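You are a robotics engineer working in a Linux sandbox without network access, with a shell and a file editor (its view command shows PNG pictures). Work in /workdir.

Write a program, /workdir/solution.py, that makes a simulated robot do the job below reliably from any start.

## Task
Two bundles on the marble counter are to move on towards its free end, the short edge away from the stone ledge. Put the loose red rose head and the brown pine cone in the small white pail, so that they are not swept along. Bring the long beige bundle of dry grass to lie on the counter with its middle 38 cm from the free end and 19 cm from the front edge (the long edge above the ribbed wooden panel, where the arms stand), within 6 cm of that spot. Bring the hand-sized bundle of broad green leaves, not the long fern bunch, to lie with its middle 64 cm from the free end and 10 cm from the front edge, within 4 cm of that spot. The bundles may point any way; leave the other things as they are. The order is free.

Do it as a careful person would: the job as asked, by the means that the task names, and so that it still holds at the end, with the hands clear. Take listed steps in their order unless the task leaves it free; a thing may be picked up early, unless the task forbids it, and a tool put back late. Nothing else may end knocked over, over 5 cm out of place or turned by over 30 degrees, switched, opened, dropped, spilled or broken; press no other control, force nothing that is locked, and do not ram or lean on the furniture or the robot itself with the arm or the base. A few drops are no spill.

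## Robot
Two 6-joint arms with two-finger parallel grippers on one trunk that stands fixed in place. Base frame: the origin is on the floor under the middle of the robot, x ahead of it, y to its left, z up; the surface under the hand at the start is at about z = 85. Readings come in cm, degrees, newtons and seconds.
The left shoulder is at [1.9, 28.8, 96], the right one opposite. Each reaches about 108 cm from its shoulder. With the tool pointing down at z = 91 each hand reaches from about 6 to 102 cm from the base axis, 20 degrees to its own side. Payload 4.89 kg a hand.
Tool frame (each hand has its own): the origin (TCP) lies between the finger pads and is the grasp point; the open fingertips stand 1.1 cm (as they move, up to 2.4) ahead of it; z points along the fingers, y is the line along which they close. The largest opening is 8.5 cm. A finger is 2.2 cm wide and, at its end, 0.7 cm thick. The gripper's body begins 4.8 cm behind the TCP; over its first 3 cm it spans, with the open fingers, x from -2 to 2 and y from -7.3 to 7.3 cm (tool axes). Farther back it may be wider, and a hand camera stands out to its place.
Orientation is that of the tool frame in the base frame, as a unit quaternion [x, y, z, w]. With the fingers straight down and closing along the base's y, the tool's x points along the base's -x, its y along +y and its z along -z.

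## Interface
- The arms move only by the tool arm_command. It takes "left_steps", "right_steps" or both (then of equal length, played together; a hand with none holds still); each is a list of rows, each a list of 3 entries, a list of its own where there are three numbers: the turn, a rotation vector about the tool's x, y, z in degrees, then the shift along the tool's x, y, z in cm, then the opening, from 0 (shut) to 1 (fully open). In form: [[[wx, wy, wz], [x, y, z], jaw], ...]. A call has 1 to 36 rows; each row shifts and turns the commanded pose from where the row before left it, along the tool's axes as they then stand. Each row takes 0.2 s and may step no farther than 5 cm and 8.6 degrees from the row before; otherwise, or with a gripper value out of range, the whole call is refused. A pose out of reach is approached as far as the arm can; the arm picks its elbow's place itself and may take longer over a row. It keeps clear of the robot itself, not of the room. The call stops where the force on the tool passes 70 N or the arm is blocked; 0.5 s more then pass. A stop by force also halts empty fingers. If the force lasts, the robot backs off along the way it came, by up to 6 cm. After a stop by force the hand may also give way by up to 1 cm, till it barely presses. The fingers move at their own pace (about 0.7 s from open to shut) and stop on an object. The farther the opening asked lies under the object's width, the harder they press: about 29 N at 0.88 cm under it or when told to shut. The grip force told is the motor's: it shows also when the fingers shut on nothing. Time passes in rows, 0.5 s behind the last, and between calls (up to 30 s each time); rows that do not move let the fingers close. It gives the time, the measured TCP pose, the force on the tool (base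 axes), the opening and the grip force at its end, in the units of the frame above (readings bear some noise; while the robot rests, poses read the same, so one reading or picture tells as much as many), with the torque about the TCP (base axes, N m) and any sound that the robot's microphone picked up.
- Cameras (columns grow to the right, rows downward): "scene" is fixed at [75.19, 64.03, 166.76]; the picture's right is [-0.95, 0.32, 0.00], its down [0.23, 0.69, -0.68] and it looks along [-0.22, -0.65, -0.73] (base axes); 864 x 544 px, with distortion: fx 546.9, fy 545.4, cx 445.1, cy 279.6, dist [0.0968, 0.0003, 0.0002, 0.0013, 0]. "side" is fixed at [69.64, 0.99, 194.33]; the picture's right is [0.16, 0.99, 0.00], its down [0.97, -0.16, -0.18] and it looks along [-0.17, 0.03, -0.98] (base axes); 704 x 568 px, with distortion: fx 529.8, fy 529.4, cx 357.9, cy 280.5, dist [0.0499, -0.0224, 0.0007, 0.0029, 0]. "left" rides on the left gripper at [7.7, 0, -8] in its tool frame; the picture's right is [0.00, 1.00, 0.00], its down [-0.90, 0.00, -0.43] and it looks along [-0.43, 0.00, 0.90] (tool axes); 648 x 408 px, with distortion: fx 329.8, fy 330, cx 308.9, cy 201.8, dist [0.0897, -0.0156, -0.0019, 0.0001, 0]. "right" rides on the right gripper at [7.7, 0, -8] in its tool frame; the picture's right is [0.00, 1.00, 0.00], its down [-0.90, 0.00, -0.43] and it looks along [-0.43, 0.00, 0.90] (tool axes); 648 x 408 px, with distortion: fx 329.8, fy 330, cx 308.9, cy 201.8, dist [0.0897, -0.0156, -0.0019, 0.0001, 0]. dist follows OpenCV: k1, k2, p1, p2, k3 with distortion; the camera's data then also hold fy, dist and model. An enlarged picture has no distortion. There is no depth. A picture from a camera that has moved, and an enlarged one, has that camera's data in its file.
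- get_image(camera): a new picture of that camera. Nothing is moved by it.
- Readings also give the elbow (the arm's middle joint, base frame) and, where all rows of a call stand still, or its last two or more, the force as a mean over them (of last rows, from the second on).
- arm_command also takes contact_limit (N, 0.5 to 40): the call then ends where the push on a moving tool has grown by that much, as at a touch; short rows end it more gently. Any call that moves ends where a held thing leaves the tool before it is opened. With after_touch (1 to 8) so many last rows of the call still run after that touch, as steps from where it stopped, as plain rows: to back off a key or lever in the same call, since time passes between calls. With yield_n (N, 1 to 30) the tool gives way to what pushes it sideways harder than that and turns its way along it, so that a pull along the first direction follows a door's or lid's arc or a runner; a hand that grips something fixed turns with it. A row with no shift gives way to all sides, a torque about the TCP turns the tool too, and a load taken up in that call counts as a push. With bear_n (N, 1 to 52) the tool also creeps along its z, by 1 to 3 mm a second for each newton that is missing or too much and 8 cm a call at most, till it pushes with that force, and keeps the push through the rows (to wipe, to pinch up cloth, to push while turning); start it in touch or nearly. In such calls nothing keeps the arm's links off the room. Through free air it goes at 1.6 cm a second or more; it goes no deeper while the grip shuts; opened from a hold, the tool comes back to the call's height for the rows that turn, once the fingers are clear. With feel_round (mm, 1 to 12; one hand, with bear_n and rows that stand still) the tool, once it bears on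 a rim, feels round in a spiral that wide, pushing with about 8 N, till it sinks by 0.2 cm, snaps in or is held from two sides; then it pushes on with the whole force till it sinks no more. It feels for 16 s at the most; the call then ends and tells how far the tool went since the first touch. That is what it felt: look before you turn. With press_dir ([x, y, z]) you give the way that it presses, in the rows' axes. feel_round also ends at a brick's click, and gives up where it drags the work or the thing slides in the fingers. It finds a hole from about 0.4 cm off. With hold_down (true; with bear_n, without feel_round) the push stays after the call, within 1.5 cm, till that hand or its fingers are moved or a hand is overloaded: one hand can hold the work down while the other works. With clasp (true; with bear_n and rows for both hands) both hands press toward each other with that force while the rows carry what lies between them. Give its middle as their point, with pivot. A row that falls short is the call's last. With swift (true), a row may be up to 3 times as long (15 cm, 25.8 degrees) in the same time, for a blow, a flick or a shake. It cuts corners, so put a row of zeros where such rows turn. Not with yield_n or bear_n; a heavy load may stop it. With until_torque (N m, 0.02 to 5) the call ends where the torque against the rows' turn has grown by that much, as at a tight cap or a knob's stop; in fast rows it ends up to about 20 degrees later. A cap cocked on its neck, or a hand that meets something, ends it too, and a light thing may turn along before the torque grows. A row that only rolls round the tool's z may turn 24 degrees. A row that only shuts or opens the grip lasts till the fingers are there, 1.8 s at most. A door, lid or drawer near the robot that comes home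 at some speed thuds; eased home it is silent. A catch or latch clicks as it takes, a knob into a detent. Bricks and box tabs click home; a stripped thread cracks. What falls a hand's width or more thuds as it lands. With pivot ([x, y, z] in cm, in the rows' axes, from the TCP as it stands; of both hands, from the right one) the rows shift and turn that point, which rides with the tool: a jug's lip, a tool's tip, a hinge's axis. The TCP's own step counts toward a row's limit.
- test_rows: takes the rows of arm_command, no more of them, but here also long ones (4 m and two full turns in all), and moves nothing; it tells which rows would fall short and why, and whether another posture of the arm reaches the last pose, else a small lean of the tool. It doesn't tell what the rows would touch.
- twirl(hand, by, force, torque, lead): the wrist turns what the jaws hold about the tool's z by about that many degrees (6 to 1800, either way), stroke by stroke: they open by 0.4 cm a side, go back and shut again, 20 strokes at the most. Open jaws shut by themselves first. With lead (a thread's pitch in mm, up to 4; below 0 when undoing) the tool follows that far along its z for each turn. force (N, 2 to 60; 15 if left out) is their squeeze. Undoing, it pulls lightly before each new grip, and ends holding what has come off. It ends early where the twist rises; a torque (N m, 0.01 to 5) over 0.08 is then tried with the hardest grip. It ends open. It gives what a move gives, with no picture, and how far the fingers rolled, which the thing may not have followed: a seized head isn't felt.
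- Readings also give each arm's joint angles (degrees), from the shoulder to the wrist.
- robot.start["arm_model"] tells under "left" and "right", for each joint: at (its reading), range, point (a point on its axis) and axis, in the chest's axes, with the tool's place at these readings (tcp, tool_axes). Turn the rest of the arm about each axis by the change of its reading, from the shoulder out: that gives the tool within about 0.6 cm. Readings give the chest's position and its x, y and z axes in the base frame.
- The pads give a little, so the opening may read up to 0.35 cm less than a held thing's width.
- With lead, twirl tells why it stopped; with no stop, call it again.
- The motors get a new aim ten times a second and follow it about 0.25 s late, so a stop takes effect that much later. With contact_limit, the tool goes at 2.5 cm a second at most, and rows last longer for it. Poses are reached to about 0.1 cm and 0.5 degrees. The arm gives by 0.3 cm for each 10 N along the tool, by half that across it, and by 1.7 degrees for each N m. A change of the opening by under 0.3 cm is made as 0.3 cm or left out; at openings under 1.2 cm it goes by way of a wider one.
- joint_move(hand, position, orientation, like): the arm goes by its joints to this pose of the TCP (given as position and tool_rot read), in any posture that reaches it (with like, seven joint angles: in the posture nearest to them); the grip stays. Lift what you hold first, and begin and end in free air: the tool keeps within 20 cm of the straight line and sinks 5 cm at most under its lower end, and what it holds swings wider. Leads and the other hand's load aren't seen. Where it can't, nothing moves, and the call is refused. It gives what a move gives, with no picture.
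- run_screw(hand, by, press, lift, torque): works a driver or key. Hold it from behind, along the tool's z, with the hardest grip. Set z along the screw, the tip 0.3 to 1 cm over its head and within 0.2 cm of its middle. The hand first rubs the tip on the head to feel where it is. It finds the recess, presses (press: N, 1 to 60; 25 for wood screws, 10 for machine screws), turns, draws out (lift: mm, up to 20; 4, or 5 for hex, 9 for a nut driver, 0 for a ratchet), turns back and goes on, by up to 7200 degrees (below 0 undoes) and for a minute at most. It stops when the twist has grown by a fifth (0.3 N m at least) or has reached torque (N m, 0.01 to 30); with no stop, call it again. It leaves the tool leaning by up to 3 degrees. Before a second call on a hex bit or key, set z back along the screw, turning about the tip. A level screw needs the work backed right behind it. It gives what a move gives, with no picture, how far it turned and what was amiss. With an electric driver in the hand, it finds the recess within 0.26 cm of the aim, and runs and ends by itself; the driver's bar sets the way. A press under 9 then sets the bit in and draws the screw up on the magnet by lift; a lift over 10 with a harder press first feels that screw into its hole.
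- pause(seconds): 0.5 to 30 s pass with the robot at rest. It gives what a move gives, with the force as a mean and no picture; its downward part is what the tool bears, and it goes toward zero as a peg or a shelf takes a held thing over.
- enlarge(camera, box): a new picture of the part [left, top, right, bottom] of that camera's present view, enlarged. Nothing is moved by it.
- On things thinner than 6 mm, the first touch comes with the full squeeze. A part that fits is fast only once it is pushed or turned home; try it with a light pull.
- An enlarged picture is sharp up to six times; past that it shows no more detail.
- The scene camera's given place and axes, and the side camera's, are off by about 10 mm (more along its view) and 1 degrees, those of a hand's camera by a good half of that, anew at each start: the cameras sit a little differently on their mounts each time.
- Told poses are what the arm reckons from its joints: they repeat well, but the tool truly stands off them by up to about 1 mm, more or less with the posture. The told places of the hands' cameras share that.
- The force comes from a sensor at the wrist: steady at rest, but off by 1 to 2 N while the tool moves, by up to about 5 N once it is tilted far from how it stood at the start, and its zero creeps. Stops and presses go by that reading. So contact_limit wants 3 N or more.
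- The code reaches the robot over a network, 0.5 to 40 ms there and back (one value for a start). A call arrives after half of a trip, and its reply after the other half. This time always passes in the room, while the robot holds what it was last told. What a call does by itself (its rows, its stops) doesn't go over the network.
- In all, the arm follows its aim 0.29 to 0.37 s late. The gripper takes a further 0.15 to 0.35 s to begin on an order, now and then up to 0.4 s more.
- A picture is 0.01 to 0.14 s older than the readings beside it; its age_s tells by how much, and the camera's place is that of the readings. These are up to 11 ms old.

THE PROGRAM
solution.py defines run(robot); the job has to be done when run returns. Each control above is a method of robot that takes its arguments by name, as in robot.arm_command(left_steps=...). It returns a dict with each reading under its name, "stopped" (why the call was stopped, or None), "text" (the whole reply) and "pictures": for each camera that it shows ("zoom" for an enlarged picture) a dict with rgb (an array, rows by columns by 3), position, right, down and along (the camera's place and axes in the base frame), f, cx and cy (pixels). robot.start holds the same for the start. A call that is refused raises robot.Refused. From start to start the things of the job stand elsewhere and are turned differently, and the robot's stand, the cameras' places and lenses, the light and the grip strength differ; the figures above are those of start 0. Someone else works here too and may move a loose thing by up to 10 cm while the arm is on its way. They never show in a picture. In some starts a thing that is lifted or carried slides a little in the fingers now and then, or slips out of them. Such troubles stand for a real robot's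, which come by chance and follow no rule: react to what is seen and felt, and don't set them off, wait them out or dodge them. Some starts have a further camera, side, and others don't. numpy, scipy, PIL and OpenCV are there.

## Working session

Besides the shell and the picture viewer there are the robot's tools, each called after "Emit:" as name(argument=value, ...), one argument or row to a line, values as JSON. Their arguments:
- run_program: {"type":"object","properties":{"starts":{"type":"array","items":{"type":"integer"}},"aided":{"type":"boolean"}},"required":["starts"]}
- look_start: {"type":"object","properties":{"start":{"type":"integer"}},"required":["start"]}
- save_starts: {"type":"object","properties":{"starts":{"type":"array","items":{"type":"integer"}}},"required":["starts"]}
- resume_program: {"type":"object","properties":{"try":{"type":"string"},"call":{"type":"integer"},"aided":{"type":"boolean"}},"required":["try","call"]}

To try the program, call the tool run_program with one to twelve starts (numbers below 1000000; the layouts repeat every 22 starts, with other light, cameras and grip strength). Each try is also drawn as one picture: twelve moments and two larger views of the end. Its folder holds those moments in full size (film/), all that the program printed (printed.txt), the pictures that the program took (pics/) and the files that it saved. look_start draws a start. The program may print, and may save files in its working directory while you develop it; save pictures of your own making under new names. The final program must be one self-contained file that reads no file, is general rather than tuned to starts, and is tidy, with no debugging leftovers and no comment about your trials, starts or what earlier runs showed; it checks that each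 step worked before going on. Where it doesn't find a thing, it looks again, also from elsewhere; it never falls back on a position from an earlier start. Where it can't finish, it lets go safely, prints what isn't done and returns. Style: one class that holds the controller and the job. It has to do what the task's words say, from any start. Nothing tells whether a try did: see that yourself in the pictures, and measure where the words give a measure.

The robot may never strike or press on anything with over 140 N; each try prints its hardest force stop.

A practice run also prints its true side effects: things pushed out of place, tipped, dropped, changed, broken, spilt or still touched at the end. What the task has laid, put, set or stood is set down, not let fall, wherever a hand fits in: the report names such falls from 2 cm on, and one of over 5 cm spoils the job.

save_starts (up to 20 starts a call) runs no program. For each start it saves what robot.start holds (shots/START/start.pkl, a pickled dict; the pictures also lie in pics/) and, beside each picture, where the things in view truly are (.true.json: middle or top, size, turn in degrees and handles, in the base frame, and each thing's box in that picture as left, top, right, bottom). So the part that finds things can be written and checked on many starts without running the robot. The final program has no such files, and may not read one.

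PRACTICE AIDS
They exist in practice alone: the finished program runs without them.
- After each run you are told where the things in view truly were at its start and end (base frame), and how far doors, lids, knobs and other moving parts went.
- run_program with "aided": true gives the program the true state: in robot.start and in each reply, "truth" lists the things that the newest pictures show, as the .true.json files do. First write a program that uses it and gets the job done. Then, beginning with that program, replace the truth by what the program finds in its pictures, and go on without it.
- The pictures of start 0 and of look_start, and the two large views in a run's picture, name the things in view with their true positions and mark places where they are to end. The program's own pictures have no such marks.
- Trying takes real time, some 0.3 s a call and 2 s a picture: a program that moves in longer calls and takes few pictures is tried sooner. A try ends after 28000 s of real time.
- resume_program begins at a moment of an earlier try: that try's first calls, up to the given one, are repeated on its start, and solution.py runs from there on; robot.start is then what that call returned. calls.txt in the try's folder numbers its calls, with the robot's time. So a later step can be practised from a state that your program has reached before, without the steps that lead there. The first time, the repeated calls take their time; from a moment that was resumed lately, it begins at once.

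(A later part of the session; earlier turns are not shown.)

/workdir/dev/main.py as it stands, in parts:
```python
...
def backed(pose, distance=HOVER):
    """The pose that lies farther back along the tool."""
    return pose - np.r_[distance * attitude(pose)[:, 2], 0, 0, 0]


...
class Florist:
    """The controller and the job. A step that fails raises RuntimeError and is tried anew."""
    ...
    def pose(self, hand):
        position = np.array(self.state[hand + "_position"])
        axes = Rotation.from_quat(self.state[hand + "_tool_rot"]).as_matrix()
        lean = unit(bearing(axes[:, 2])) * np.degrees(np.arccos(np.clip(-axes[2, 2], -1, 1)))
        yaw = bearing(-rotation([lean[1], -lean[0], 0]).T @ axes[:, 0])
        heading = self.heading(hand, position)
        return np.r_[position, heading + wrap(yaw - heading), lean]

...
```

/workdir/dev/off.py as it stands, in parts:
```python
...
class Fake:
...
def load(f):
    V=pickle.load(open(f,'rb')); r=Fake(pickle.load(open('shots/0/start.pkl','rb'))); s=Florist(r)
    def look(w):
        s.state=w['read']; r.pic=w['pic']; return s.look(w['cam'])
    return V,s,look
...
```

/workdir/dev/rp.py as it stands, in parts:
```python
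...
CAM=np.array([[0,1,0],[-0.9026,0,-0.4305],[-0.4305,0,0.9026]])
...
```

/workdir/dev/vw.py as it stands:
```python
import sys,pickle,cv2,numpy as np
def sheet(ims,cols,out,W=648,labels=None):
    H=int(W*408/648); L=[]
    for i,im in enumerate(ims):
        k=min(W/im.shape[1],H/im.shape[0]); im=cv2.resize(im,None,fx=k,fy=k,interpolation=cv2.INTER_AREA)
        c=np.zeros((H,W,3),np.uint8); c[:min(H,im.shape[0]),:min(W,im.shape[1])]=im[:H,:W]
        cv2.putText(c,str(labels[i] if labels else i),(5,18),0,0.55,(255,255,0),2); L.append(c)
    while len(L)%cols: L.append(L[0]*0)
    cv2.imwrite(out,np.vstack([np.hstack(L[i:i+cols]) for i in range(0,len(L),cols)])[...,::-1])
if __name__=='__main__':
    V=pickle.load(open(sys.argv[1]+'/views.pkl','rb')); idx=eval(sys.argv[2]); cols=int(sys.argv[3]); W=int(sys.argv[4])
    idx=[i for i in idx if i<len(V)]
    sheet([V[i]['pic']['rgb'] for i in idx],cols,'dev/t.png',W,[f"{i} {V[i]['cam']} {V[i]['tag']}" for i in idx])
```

Emit:
run_program(
  starts=[155,156,157,158,159,160,161,162,163,164,165],
)

```text
start 155: the program ran to its end; ended at 319 s after 225 calls; force stops 0; side effects: none; picture: runs/031_start155/film.png
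truly, at the start (base frame, cm): rose head middle [37.0, -1.4, 86.7], turned 4.0 degrees; dye pail middle [93.5, -16.1, 92.5], turned 168.0 degrees; pine cone middle [85.8, 9.1, 87.8], turned 120.0 degrees; dry grass bundle middle [62.0, 3.0, 87.7], turned 0.0 degrees; marble counter top [49.0, 10.0, 85.0], turned -90.0 degrees; bundle of washed leaves middle [45.4, -22.7, 86.7], turned 0.0 degrees; fern bunch middle [52.0, -43.2, 89.4], turned -90.0 degrees
truly, at the end (base frame, cm): rose head middle [93.9, -13.4, 87.1], turned -150.0 degrees; dye pail middle [93.5, -16.2, 92.5], turned 168.0 degrees; pine cone middle [91.3, -15.6, 86.8], turned 4.0 degrees; dry grass bundle middle [53.2, 22.0, 87.7], turned 14.0 degrees; marble counter top [49.0, 10.0, 85.0], turned -90.0 degrees; bundle of washed leaves middle [45.3, -3.9, 86.7], turned 2.0 degrees; fern bunch middle [52.0, -43.2, 89.4], turned -90.0 degrees; rose petal middle [36.5, -46.3, 85.1], turned 110.0 degrees; rose petal middle [62.2, 60.2, 85.2], turned -100.0 degrees
truly, parts that move: blue tape dispenser roll turns from 0 (shut) to 360 (open) degrees: -0 at the start, -0 to -0 on the way, -0 at the end; blue small tape dispenser roll turns from 0 (shut) to 360 (open) degrees: -0 at the start, -0 to -0 on the way, -0 at the end
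stow cone: it slipped in the fingers
Done.

start 156: the program ran to its end; ended at 358 s after 260 calls; force stops 0; side effects: none; picture: runs/031_start156/film.png
truly, at the start (base frame, cm): rose head middle [40.0, 19.4, 86.7], turned 170.0 degrees; dye pail middle [87.7, -5.7, 92.5], turned -143.0 degrees; pine cone middle [83.2, 9.4, 87.8], turned 66.0 degrees; dry grass bundle middle [62.0, 8.0, 87.7], turned 0.0 degrees; marble counter top [49.0, 15.0, 85.0], turned -90.0 degrees; bundle of washed leaves middle [45.4, -17.7, 86.7], turned 0.0 degrees; fern bunch middle [52.0, -38.2, 89.4], turned -90.0 degrees; posy in blue paper middle [94.4, -45.3, 95.8], turned -90.0 degrees; rose petal middle [36.6, -41.3, 85.1], turned 110.0 degrees
truly, at the end (base frame, cm): rose head middle [84.9, -3.6, 86.6], turned 82.0 degrees; dye pail middle [87.7, -5.8, 92.5], turned -143.0 degrees; pine cone middle [86.9, -8.6, 88.2], turned 145.0 degrees; dry grass bundle middle [53.2, 27.5, 87.7], turned 16.0 degrees; marble counter top [49.0, 15.0, 85.0], turned -90.0 degrees; bundle of washed leaves middle [45.3, 1.5, 86.7], turned 1.0 degrees; fern bunch middle [52.0, -38.2, 89.4], turned -90.0 degrees; rose petal middle [36.6, -41.3, 85.1], turned 110.0 degrees
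truly, parts that move: blue tape dispenser roll turns from 0 (shut) to 360 (open) degrees: -0 at the start, -0 to -0 on the way, -0 at the end; blue small tape dispenser roll turns from 0 (shut) to 360 (open) degrees: -0 at the start, -0 to -0 on the way, -0 at the end
stow rose: it slipped in the fingers
Done.

start 157: the program ran to its end; ended at 301 s after 211 calls; force stops 0; side effects: none; picture: runs/031_start157/film.png
truly, at the start (base frame, cm): rose head middle [42.0, 12.1, 86.7], turned 41.0 degrees; dye pail middle [81.4, 2.6, 92.5], turned -2.0 degrees; pine cone middle [89.0, -24.6, 87.8], turned -65.0 degrees; dry grass bundle middle [62.0, 3.0, 87.7], turned 0.0 degrees; marble counter top [49.0, 10.0, 85.0], turned -90.0 degrees; bundle of washed leaves middle [45.4, -22.7, 86.7], turned 0.0 degrees; fern bunch middle [52.0, -43.2, 89.4], turned -90.0 degrees; rose petal middle [36.5, -46.3, 85.1], turned 110.0 degrees
truly, at the end (base frame, cm): rose head middle [79.0, 0.7, 87.1], turned 95.0 degrees; dye pail middle [81.5, 2.6, 92.5], turned -2.0 degrees; pine cone middle [81.3, 3.6, 88.2], turned 95.0 degrees; dry grass bundle middle [53.4, 22.2, 87.7], turned 16.0 degrees; marble counter top [49.0, 10.0, 85.0], turned -90.0 degrees; bundle of washed leaves middle [45.5, -3.2, 86.7], turned 3.0 degrees; fern bunch middle [52.0, -43.2, 89.4], turned -90.0 degrees; rose petal middle [36.5, -46.3, 85.1], turned 110.0 degrees; rose petal middle [62.2, 60.2, 85.2], turned -100.0 degrees
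truly, parts that move: blue tape dispenser roll turns from 0 (shut) to 360 (open) degrees: -0 at the start, -0 to -0 on the way, -0 at the end; blue small tape dispenser roll turns from 0 (shut) to 360 (open) degrees: -0 at the start, -0 to -0 on the way, -0 at the end
slide_leaves: the fingers met nothing
Done.

start 158: the program ran to its end; ended at 249 s after 182 calls; force stops 0; side effects: none; picture: runs/031_start158/film.png
truly, at the start (base frame, cm): rose head middle [45.1, 8.3, 86.7], turned -100.0 degrees; dye pail middle [81.4, -10.8, 92.5], turned 6.0 degrees; pine cone middle [77.1, 6.1, 87.8], turned 155.0 degrees; dry grass bundle middle [57.0, 3.0, 87.7], turned 0.0 degrees; marble counter top [44.0, 10.0, 85.0], turned -90.0 degrees; bundle of washed leaves middle [42.9, -20.7, 86.7], turned 97.0 degrees
truly, at the end (base frame, cm): rose head middle [81.8, -11.2, 92.7], turned -84.0 degrees; dye pail middle [81.4, -10.8, 92.5], turned 6.0 degrees; pine cone middle [81.3, -11.0, 88.2], turned 147.0 degrees; dry grass bundle middle [48.2, 22.4, 87.7], turned 16.0 degrees; marble counter top [44.0, 10.0, 85.0], turned -90.0 degrees; bundle of washed leaves middle [40.2, -3.2, 86.7], turned 97.0 degrees; fern bunch middle [47.0, -43.2, 89.4], turned -90.0 degrees; rose petal middle [31.6, -46.3, 85.1], turned 110.0 degrees; rose petal middle [57.2, 60.3, 85.2], turned -100.0 degrees
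truly, parts that move: blue tape dispenser roll turns from 0 (shut) to 360 (open) degrees: -0 at the start, -0 to -0 on the way, -0 at the end; blue small tape dispenser roll turns from 0 (shut) to 360 (open) degrees: -0 at the start, -0 to -0 on the way, -0 at the end
Done.

start 159: the program ran to its end; ended at 297 s after 212 calls; force stops 0; side effects: none; picture: runs/031_start159/film.png
truly, at the start (base frame, cm): rose head middle [33.8, 2.8, 86.7], turned -142.0 degrees; dye pail middle [84.8, -18.3, 92.5], turned -145.0 degrees; pine cone middle [77.3, 5.5, 87.8], turned -98.0 degrees; dry grass bundle middle [57.0, 3.0, 87.7], turned 0.0 degrees; marble counter top [44.0, 10.0, 85.0], turned -90.0 degrees; bundle of washed leaves middle [39.1, -20.4, 86.7], turned 94.0 degrees; fern bunch middle [47.0, -43.2, 89.4], turned -90.0 degrees
truly, at the end (base frame, cm): rose head middle [81.8, -20.1, 86.9], turned -67.0 degrees; dye pail middle [84.8, -18.3, 92.5], turned -145.0 degrees; pine cone middle [85.0, -18.2, 88.2], turned -101.0 degrees; dry grass bundle middle [48.4, 22.1, 87.7], turned 13.0 degrees; marble counter top [44.0, 10.0, 85.0], turned -90.0 degrees; bundle of washed leaves middle [39.6, -3.5, 86.7], turned 95.0 degrees; fern bunch middle [47.0, -43.2, 89.4], turned -90.0 degrees; rose petal middle [31.5, -46.3, 85.1], turned 110.0 degrees; rose petal middle [57.2, 60.2, 85.2], turned -100.0 degrees
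truly, parts that move: blue tape dispenser roll turns from 0 (shut) to 360 (open) degrees: -0 at the start, -0 to -0 on the way, -0 at the end; blue small tape dispenser roll turns from 0 (shut) to 360 (open) degrees: -0 at the start, -0 to -0 on the way, -0 at the end
slide_leaves: the fingers met nothing
Done.

start 160: the program ran to its end; ended at 271 s after 183 calls; force stops 0; side effects: none; picture: runs/031_start160/film.png
truly, at the start (base frame, cm): rose head middle [37.3, 17.7, 86.7], turned -174.0 degrees; dye pail middle [92.6, -9.3, 92.5], turned -111.0 degrees; pine cone middle [73.4, 16.3, 87.8], turned 65.0 degrees; dry grass bundle middle [62.0, 8.0, 87.7], turned 0.0 degrees; marble counter top [49.0, 15.0, 85.0], turned -90.0 degrees; bundle of washed leaves middle [45.4, -17.7, 86.7], turned 0.0 degrees; fern bunch middle [52.0, -38.2, 89.4], turned -90.0 degrees; posy in blue paper middle [94.4, -45.3, 95.8], turned -90.0 degrees; rose petal middle [36.6, -41.3, 85.1], turned 110.0 degrees
truly, at the end (base frame, cm): rose head middle [89.6, -7.0, 87.0], turned 105.0 degrees; dye pail middle [92.5, -9.3, 92.5], turned -111.0 degrees; pine cone middle [93.0, -10.4, 86.8], turned 73.0 degrees; dry grass bundle middle [53.1, 27.3, 87.7], turned 16.0 degrees; marble counter top [49.0, 15.0, 85.0], turned -90.0 degrees; bundle of washed leaves middle [45.4, 1.3, 86.7], turned 4.0 degrees; fern bunch middle [52.0, -38.2, 89.4], turned -90.0 degrees; rose petal middle [36.6, -41.3, 85.1], turned 110.0 degrees
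truly, parts that move: blue tape dispenser roll turns from 0 (shut) to 360 (open) degrees: -0 at the start, -0 to -0 on the way, -0 at the end; blue small tape dispenser roll turns from 0 (shut) to 360 (open) degrees: -0 at the start, -0 to -0 on the way, -0 at the end
Done.

start 161: the program ran to its end; ended at 288 s after 210 calls; force stops 0; side effects: none; picture: runs/031_start161/film.png
truly, at the start (base frame, cm): rose head middle [48.7, 4.1, 86.7], turned -108.0 degrees; dye pail middle [85.6, -21.4, 92.5], turned 86.0 degrees; pine cone middle [79.8, -7.3, 87.8], turned -103.0 degrees; dry grass bundle middle [67.5, 8.5, 87.7], turned 178.0 degrees; marble counter top [54.0, 5.0, 85.0], turned -90.0 degrees; bundle of washed leaves middle [52.1, -25.9, 86.7], turned -170.0 degrees; fern bunch middle [57.0, -48.2, 89.4], turned -90.0 degrees
truly, at the end (base frame, cm): rose head middle [84.8, -25.0, 86.9], turned -35.0 degrees; dye pail middle [85.6, -21.4, 92.5], turned 86.0 degrees; pine cone middle [86.4, -21.1, 88.2], turned -154.0 degrees; dry grass bundle middle [59.7, 18.8, 87.7], turned -170.0 degrees; marble counter top [54.0, 5.0, 85.0], turned -90.0 degrees; bundle of washed leaves middle [49.9, -8.1, 86.7], turned -170.0 degrees; rose petal middle [41.6, -51.3, 85.1], turned 110.0 degrees; fern bunch middle [57.0, -48.2, 89.4], turned -90.0 degrees
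truly, parts that move: blue tape dispenser roll turns from 0 (shut) to 360 (open) degrees: -0 at the start, -0 to -0 on the way, -0 at the end; blue small tape dispenser roll turns from 0 (shut) to 360 (open) degrees: -0 at the start, -0 to -0 on the way, -0 at the end
stow cone: it has moved
Done.

start 162: the program ran to its end; ended at 1194 s after 602 calls; force stops 0; side effects: none; picture: runs/031_start162/film.png
truly, at the start (base frame, cm): rose head middle [48.3, 2.7, 86.7], turned 125.0 degrees; dye pail middle [80.6, 4.6, 92.5], turned -37.0 degrees; pine cone middle [80.1, -12.1, 87.8], turned -80.0 degrees; dry grass bundle middle [62.0, 3.0, 87.7], turned 0.0 degrees; marble counter top [49.0, 10.0, 85.0], turned -90.0 degrees; bundle of washed leaves middle [45.4, -22.7, 86.7], turned 0.0 degrees; fern bunch middle [52.0, -43.2, 89.4], turned -90.0 degrees; rose petal middle [36.5, -46.3, 85.1], turned 110.0 degrees
truly, at the end (base frame, cm): rose head middle [82.1, 1.8, 87.2], turned 23.0 degrees; dye pail middle [80.6, 4.6, 92.5], turned -37.0 degrees; pine cone middle [78.3, 13.4, 86.4], turned -97.0 degrees; dry grass bundle middle [53.2, 22.5, 87.7], turned 16.0 degrees; marble counter top [49.0, 10.0, 85.0], turned -90.0 degrees; bundle of washed leaves middle [45.4, -3.3, 86.7], turned 3.0 degrees; fern bunch middle [52.0, -43.2, 89.4], turned -90.0 degrees; rose petal middle [36.5, -46.3, 85.1], turned 110.0 degrees; rose petal middle [62.2, 60.2, 85.2], turned -100.0 degrees
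truly, parts that move: blue tape dispenser roll turns from 0 (shut) to 360 (open) degrees: -0 at the start, -0 to -0 on the way, -0 at the end; blue small tape dispenser roll turns from 0 (shut) to 360 (open) degrees: -0 at the start, -0 to -0 on the way, 0 at the end
stow cone: it has moved
stow cone: it slipped in the fingers
stow cone: the left hand stopped short: stopped in row 15 (left hand): the force on the tool changed by as much as was asked; the commanded pose now lies on the row's line, as far along as the tool got
stow cone: the left hand stopped short: stopped in row 15 (left hand): the force on the tool changed by as much as was asked; the commanded pose now lies on the row's line, as far along as the tool got
stow cone: there is no room for a hand
stow cone: there is no room for a hand
stow cone: the left hand stopped short: stopped in row 14 (left hand): the force on the tool changed by as much as was asked; the commanded pose now lies on the row's line, as far along as the tool got
stow cone: there is no room for a hand
stow cone: there is no room for a hand
stow cone: there is no room for a hand
stow cone: there is no room for a hand
stow cone: there is no room for a hand
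stow cone: there is no room for a hand
stow cone: there is no room for a hand
stow cone: there is no room for a hand
stow cone: the left hand stopped short: stopped in row 14 (left hand): the force on the tool changed by as much as was asked; the commanded pose now lies on the row's line, as far along as the tool got
Not done: the cone is not in the pail.

start 163: the program ran to its end; ended at 255 s after 182 calls; force stops 0; side effects: none; picture: runs/031_start163/film.png
truly, at the start (base frame, cm): rose head middle [44.3, -5.5, 86.7], turned 40.0 degrees; dye pail middle [79.6, -3.6, 92.5], turned -10.0 degrees; pine cone middle [71.7, 9.3, 87.8], turned -16.0 degrees; dry grass bundle middle [57.0, 8.0, 87.7], turned 0.0 degrees; marble counter top [44.0, 15.0, 85.0], turned -90.0 degrees; bundle of washed leaves middle [41.6, -16.4, 86.7], turned -171.0 degrees; fern bunch middle [47.0, -38.2, 89.4], turned -90.0 degrees
truly, at the end (base frame, cm): rose head middle [77.2, -5.8, 87.1], turned 3.0 degrees; dye pail middle [79.7, -3.7, 92.5], turned -10.0 degrees; pine cone middle [80.7, -3.3, 88.2], turned 149.0 degrees; dry grass bundle middle [48.3, 27.5, 87.7], turned 12.0 degrees; marble counter top [44.0, 15.0, 85.0], turned -90.0 degrees; bundle of washed leaves middle [39.7, 1.7, 86.7], turned -168.0 degrees; fern bunch middle [47.0, -38.2, 89.4], turned -90.0 degrees; rose petal middle [31.5, -41.3, 85.1], turned 110.0 degrees
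truly, parts that move: blue tape dispenser roll turns from 0 (shut) to 360 (open) degrees: -0 at the start, -0 to -0 on the way, -0 at the end; blue small tape dispenser roll turns from 0 (shut) to 360 (open) degrees: -0 at the start, -0 to -0 on the way, -0 at the end
Done.

start 164: the program ran to its end; ended at 460 s after 305 calls; force stops 0; side effects: none; picture: runs/031_start164/film.png
truly, at the start (base frame, cm): rose head middle [35.9, 6.9, 86.7], turned 89.0 degrees; dye pail middle [94.1, -8.3, 92.5], turned -164.0 degrees; pine cone middle [70.3, -4.3, 87.8], turned -47.0 degrees; dry grass bundle middle [57.0, 3.0, 87.7], turned 0.0 degrees; marble counter top [44.0, 10.0, 85.0], turned -90.0 degrees; bundle of washed leaves middle [40.4, -22.7, 86.7], turned 0.0 degrees; fern bunch middle [47.0, -43.2, 89.4], turned -90.0 degrees
truly, at the end (base frame, cm): rose head middle [97.7, -6.8, 87.1], turned -49.0 degrees; dye pail middle [94.1, -8.3, 92.5], turned -164.0 degrees; pine cone middle [94.1, -9.2, 86.8], turned 132.0 degrees; dry grass bundle middle [48.3, 22.1, 87.7], turned 15.0 degrees; marble counter top [44.0, 10.0, 85.0], turned -90.0 degrees; bundle of washed leaves middle [40.3, -3.5, 86.7], turned 5.0 degrees; fern bunch middle [47.0, -43.2, 89.4], turned -90.0 degrees; rose petal middle [31.5, -46.3, 85.1], turned 110.0 degrees; rose petal middle [57.2, 60.2, 85.2], turned -100.0 degrees
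truly, parts that move: blue tape dispenser roll turns from 0 (shut) to 360 (open) degrees: -0 at the start, -0 to -0 on the way, -0 at the end; blue small tape dispenser roll turns from 0 (shut) to 360 (open) degrees: -0 at the start, -0 to -0 on the way, -0 at the end
stow cone: it has moved
stow cone: it slipped in the fingers
stow cone: it slipped in the fingers
Done.

start 165: the program ran to its end; ended at 244 s after 181 calls; force stops 0; side effects: none; picture: runs/031_start165/film.png
truly, at the start (base frame, cm): rose head middle [54.6, -15.2, 86.7], turned 158.0 degrees; dye pail middle [87.7, -25.7, 92.5], turned 90.0 degrees; pine cone middle [82.1, -7.5, 87.8], turned 144.0 degrees; dry grass bundle middle [67.0, -2.0, 87.7], turned 0.0 degrees; marble counter top [54.0, 5.0, 85.0], turned -90.0 degrees; bundle of washed leaves middle [50.4, -27.7, 86.7], turned 0.0 degrees
truly, at the end (base frame, cm): rose head middle [90.2, -26.6, 87.2], turned -154.0 degrees; dye pail middle [87.7, -25.7, 92.5], turned 90.0 degrees; pine cone middle [86.5, -26.5, 88.2], turned 172.0 degrees; dry grass bundle middle [58.4, 17.5, 87.7], turned 15.0 degrees; marble counter top [54.0, 5.0, 85.0], turned -90.0 degrees; bundle of washed leaves middle [50.4, -8.1, 86.7], turned 1.0 degrees; rose petal middle [41.6, -51.3, 85.1], turned 110.0 degrees; fern bunch middle [57.0, -48.2, 89.4], turned -90.0 degrees
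truly, parts that move: blue tape dispenser roll turns from 0 (shut) to 360 (open) degrees: -0 at the start, -0 to -0 on the way, -0 at the end; blue small tape dispenser roll turns from 0 (shut) to 360 (open) degrees: -0 at the start, -0 to -0 on the way, -0 at the end
Done.
```

```bash
cd /workdir; ls runs/031_start162/pics | grep png | tr '\n' ' '; cat dev/sm.py
```

```text
000_left.png 000_right.png 000_scene.png 000_side.png 002_left.png 003_right.png 005_left.png 006_right.png 009_left.png 010_right.png 012_left.png 013_right.png 016_left.png 017_right.png 021_right.png 023_right.png 027_right.png 033_left.png 037_left.png 038_right.png 040_left.png 041_right.png 044_left.png 045_right.png 047_left.png 048_right.png 051_left.png 052_right.png 056_right.png 058_right.png 062_right.png 064_right.png 085_left.png 089_left.png 090_right.png 092_left.png 093_right.png 096_left.png 097_right.png 099_left.png 100_right.png 102_left.png 103_right.png 107_left.png 109_left.png 113_left.png 121_left.png 124_left.png 125_right.png 127_left.png 128_right.png 131_left.png 132_right.png 134_left.png 135_right.png 137_left.png 138_right.png 142_left.png 144_left.png 148_left.png 155_left.png 158_left.png 159_right.png 161_left.png 162_right.png 165_left.png 166_right.png 168_left.png 169_right.png 171_left.png 172_right.png 175_left.png 178_left.png 182_left.png 185_left.png 186_right.png 188_left.png 189_right.png 191_left.png 192_right.png 195_left.png 196_right.png 198_left.png 199_right.png 202_left.png 204_left.png 208_left.png 211_left.png 212_right.png 214_left.png 215_right.png 217_left.png 218_right.png 221_left.png 222_right.png 224_left.png 225_right.png 228_left.png 230_left.png 234_left.png 240_left.png 244_left.png 245_right.png 247_left.png 248_right.png 250_left.png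 251_right.png 253_left.png 254_right.png 256_left.png 257_right.png 260_left.png 262_left.png 266_left.png 269_left.png 270_right.png 272_left.png 273_right.png 275_left.png 276_right.png 278_left.png 279_right.png 281_left.png 282_right.png 286_left.png 288_left.png 291_left.png 293_left.png 334_left.png 340_left.png 343_left.png 344_right.png 346_left.png 347_right.png 349_left.png 350_right.png 353_left.png 354_right.png 356_left.png 357_right.png 361_left.png 381_left.png 382_right.png 384_left.png 385_right.png 387_left.png 388_right.png 390_left.png 391_right.png 393_left.png 394_right.png 397_right.png 399_right.png 403_right.png 406_right.png 413_left.png 414_right.png 416_left.png 417_right.png 419_left.png 420_right.png 423_left.png 424_right.png 426_left.png 427_right.png 430_left.png 432_left.png 436_left.png 439_left.png 440_right.png 442_left.png 443_right.png 445_left.png 446_right.png 448_left.png 449_right.png 451_left.png 452_right.png 455_left.png 457_left.png 461_left.png 464_left.png 465_right.png 467_left.png 468_right.png 470_left.png 471_right.png 473_left.png 474_right.png 476_left.png 477_right.png 480_left.png 482_left.png 486_left.png 489_left.png 490_right.png 492_left.png 493_right.png 495_left.png 496_right.png 498_left.png 499_right.png 501_left.png 502_right.png 505_left.png 507_left.png 511_left.png 514_left.png 515_right.png 517_left.png 518_right.png 520_left.png 521_right.png 523_left.png 524_right.png 526_left.png 527_right.png 530_left.png 532_left.png 536_left.png 539_left.png 540_right.png 542_left.png 543_right.png 545_left.png 546_right.png 548_left.png 549_right.png 551_left.png 552_right.png 555_left.png 557_left.png 561_left.png 564_left.png 565_right.png 567_left.png 568_right.png 570_left.png 571_right.png 573_left.png 574_right.png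 576_left.png 577_right.png 580_left.png 582_left.png 586_left.png 589_left.png 590_right.png 592_left.png 593_right.png 595_left.png 596_right.png 598_left.png 599_right.png 601_left.png 602_right.png 605_left.png 607_left.png 611_left.png 617_left.png 620_left.png 621_right.png 623_left.png 624_right.png 626_left.png 627_right.png 629_left.png 630_right.png 632_left.png 633_right.png 635_left.png 636_right.png 638_left.png 639_right.png 641_left.png 642_right.png 644_left.png 645_right.png 647_left.png 648_right.png import sys,re
# sm.py run from to: one line per event of the picks
L=open(f'runs/{sys.argv[1]}/log.txt').read().split('\n'); out=[]; mode=None; last=None
for k,l in enumerate(L):
    if l.startswith('inspect ') and '->' not in l and 'RAISED' not in l:
        name=l.split()[-1]; vs=[x.split()[2] for x in L[k:k+14] if ' view ' in x][:2]; out.append(f'-- {name} views {vs}')
    elif l.startswith('inspect ->'): out[-1]+=' '+str(eval(l[11:]).get(name)); mode='grip'
    elif l.startswith('choose ->') and mode: out.append('   '+l[10:90]); 
    elif l.startswith('find_pail True'):
        p=eval(l[15:])
        if last is None or abs(p[0]-last[0])+abs(p[1]-last[1])>0.9: out.append(f'   PAIL {p}'); last=p
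    elif l.startswith('put_in_pail ') and 'RAISED' not in l: out.append('   held '+' '.join(L[k-1].split()[:1]+L[k-1].split()[10:13])); mode=None
    elif l.startswith('shows'): out[-1]+=' s'+l[9:13]+'v'+L[k-1].split()[2]
    elif re.match('(take_hold|put_in_pail|push_leaves|slide_grass|recover) RAISED',l): out.append('   !! '+l[:70]); mode=None
print('\n'.join(out[int(sys.argv[2]):int(sys.argv[3])]))
```

View /workdir/runs/031_start162/film.png

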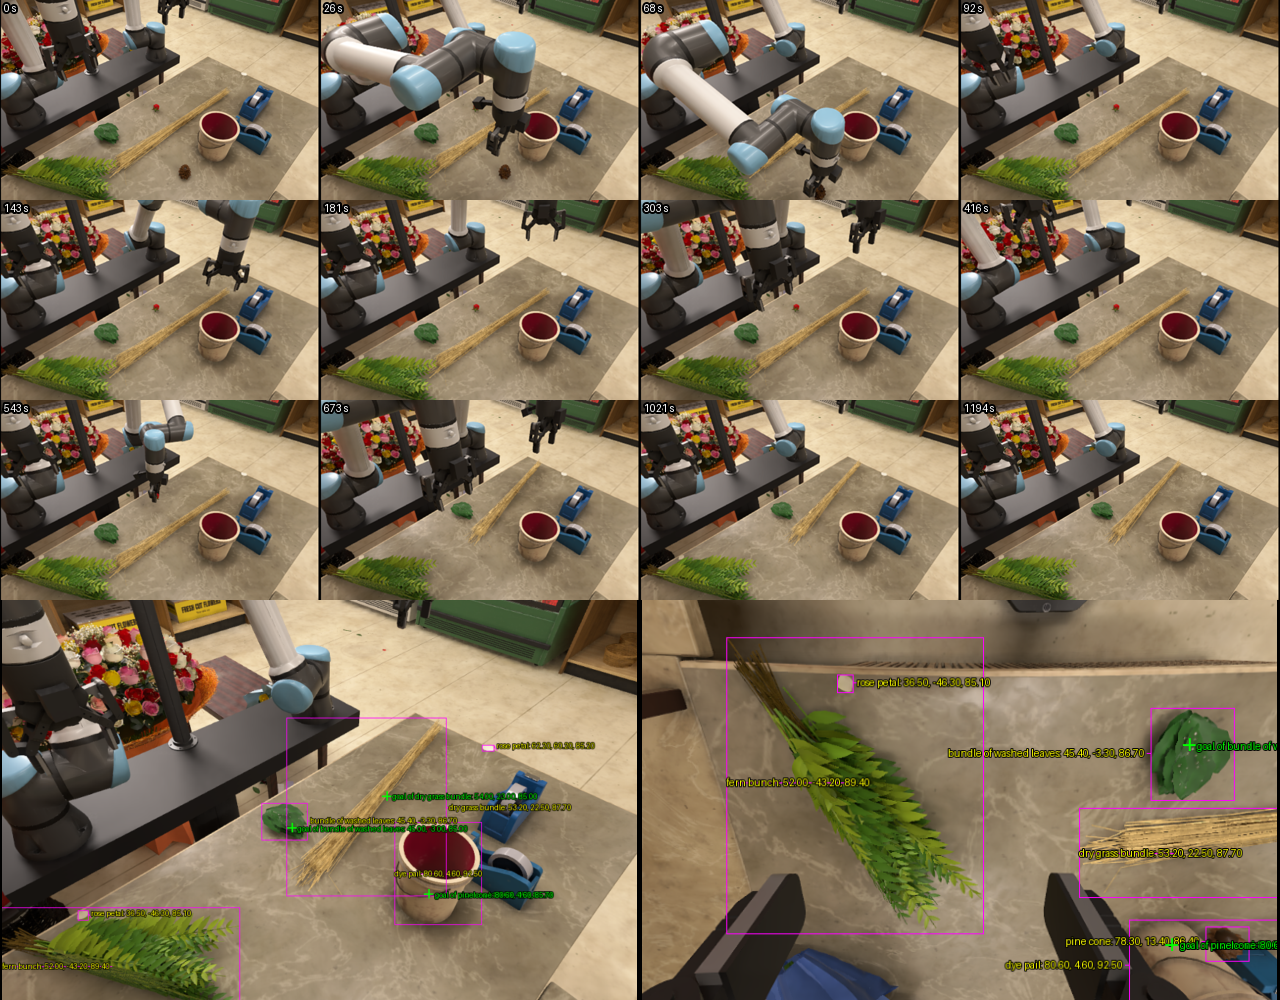

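```bash
cd /workdir; cat > dev/pv.py <<'E'
import sys,json,glob; sys.path.insert(0,'dev')
from vw import sheet
from rp import *
run=sys.argv[1]; ims=[];lab=[]
s=Florist(Fake(pickle.load(open('shots/0/start.pkl','rb'))))
for n in sys.argv[4].split(','):
    f=glob.glob(f'runs/{run}/pics/{int(n):03d}_*.png')[0]; d=json.load(open(f[:-4]+'.json')); cam=f[:-4].split('_')[-1]
    R=np.array([d['right'],d['down'],d['along']]).T@CAM
    s.state={cam+'_position':np.array(d['position'])-R@[7.7,0,-8],cam+'_tool_rot':Rotation.from_matrix(R).as_quat()}
    p=s.pose(cam); print(n,cam,p.round(1),'low',backed(p,-7).round(1))
    ims.append(np.array(Image.open(f).convert('RGB'))); lab.append(f'{n} {cam}')
sheet(ims,int(sys.argv[2]),'dev/t.png',int(sys.argv[3]),lab)
E
python dev/pv.py 031_start162 3 520 107,109,113,142,144,148,228,230,234,605,607,611
```

```text
107 left [ 81.5  15.4 111.1 -61.5   0.    0.1] low [ 81.5  15.4 104.1 -61.5   0.    0.1]
109 left [ 74.3  11.5 111.2 -61.8   0.   -0.1] low [ 74.3  11.5 104.2 -61.8   0.   -0.1]
113 left [  78.    17.3   94.2 -101.6    0.   -28.1] low [  78.    14.    88.  -101.6    0.   -28.1]
142 left [ 81.5  15.3 111.2 -61.6   0.1  -0.1] low [ 81.5  15.3 104.2 -61.6   0.1  -0.1]
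144 left [ 74.4  11.6 111.2 -61.5   0.3  -0.1] low [ 74.4  11.6 104.2 -61.5   0.3  -0.1]
148 left [  78.    17.5   94.2 -102.    -0.1  -27.9] low [  78.    14.2   88.  -102.    -0.1  -27.9]
228 left [ 81.6  15.2 111.  -61.6   0.1   0.2] low [ 81.6  15.3 104.  -61.6   0.1   0.2]
230 left [ 74.4  11.5 111.3 -61.6   0.1   0.1] low [ 74.4  11.5 104.3 -61.6   0.1   0.1]
234 left [  78.    17.3   94.2 -101.9   -0.2  -28.4] low [  78.    14.    88.  -101.9   -0.2  -28.4]
605 left [ 81.4  15.2 111.2 -61.7  -0.   -0.1] low [ 81.4  15.2 104.2 -61.7  -0.   -0.1]
607 left [ 74.4  11.6 111.2 -61.6   0.1  -0.1] low [ 74.4  11.6 104.2 -61.6   0.1  -0.1]
611 left [  78.    17.3   94.2 -101.6   -0.2  -28. ] low [  78.    14.    88.  -101.6   -0.2  -28. ]
```

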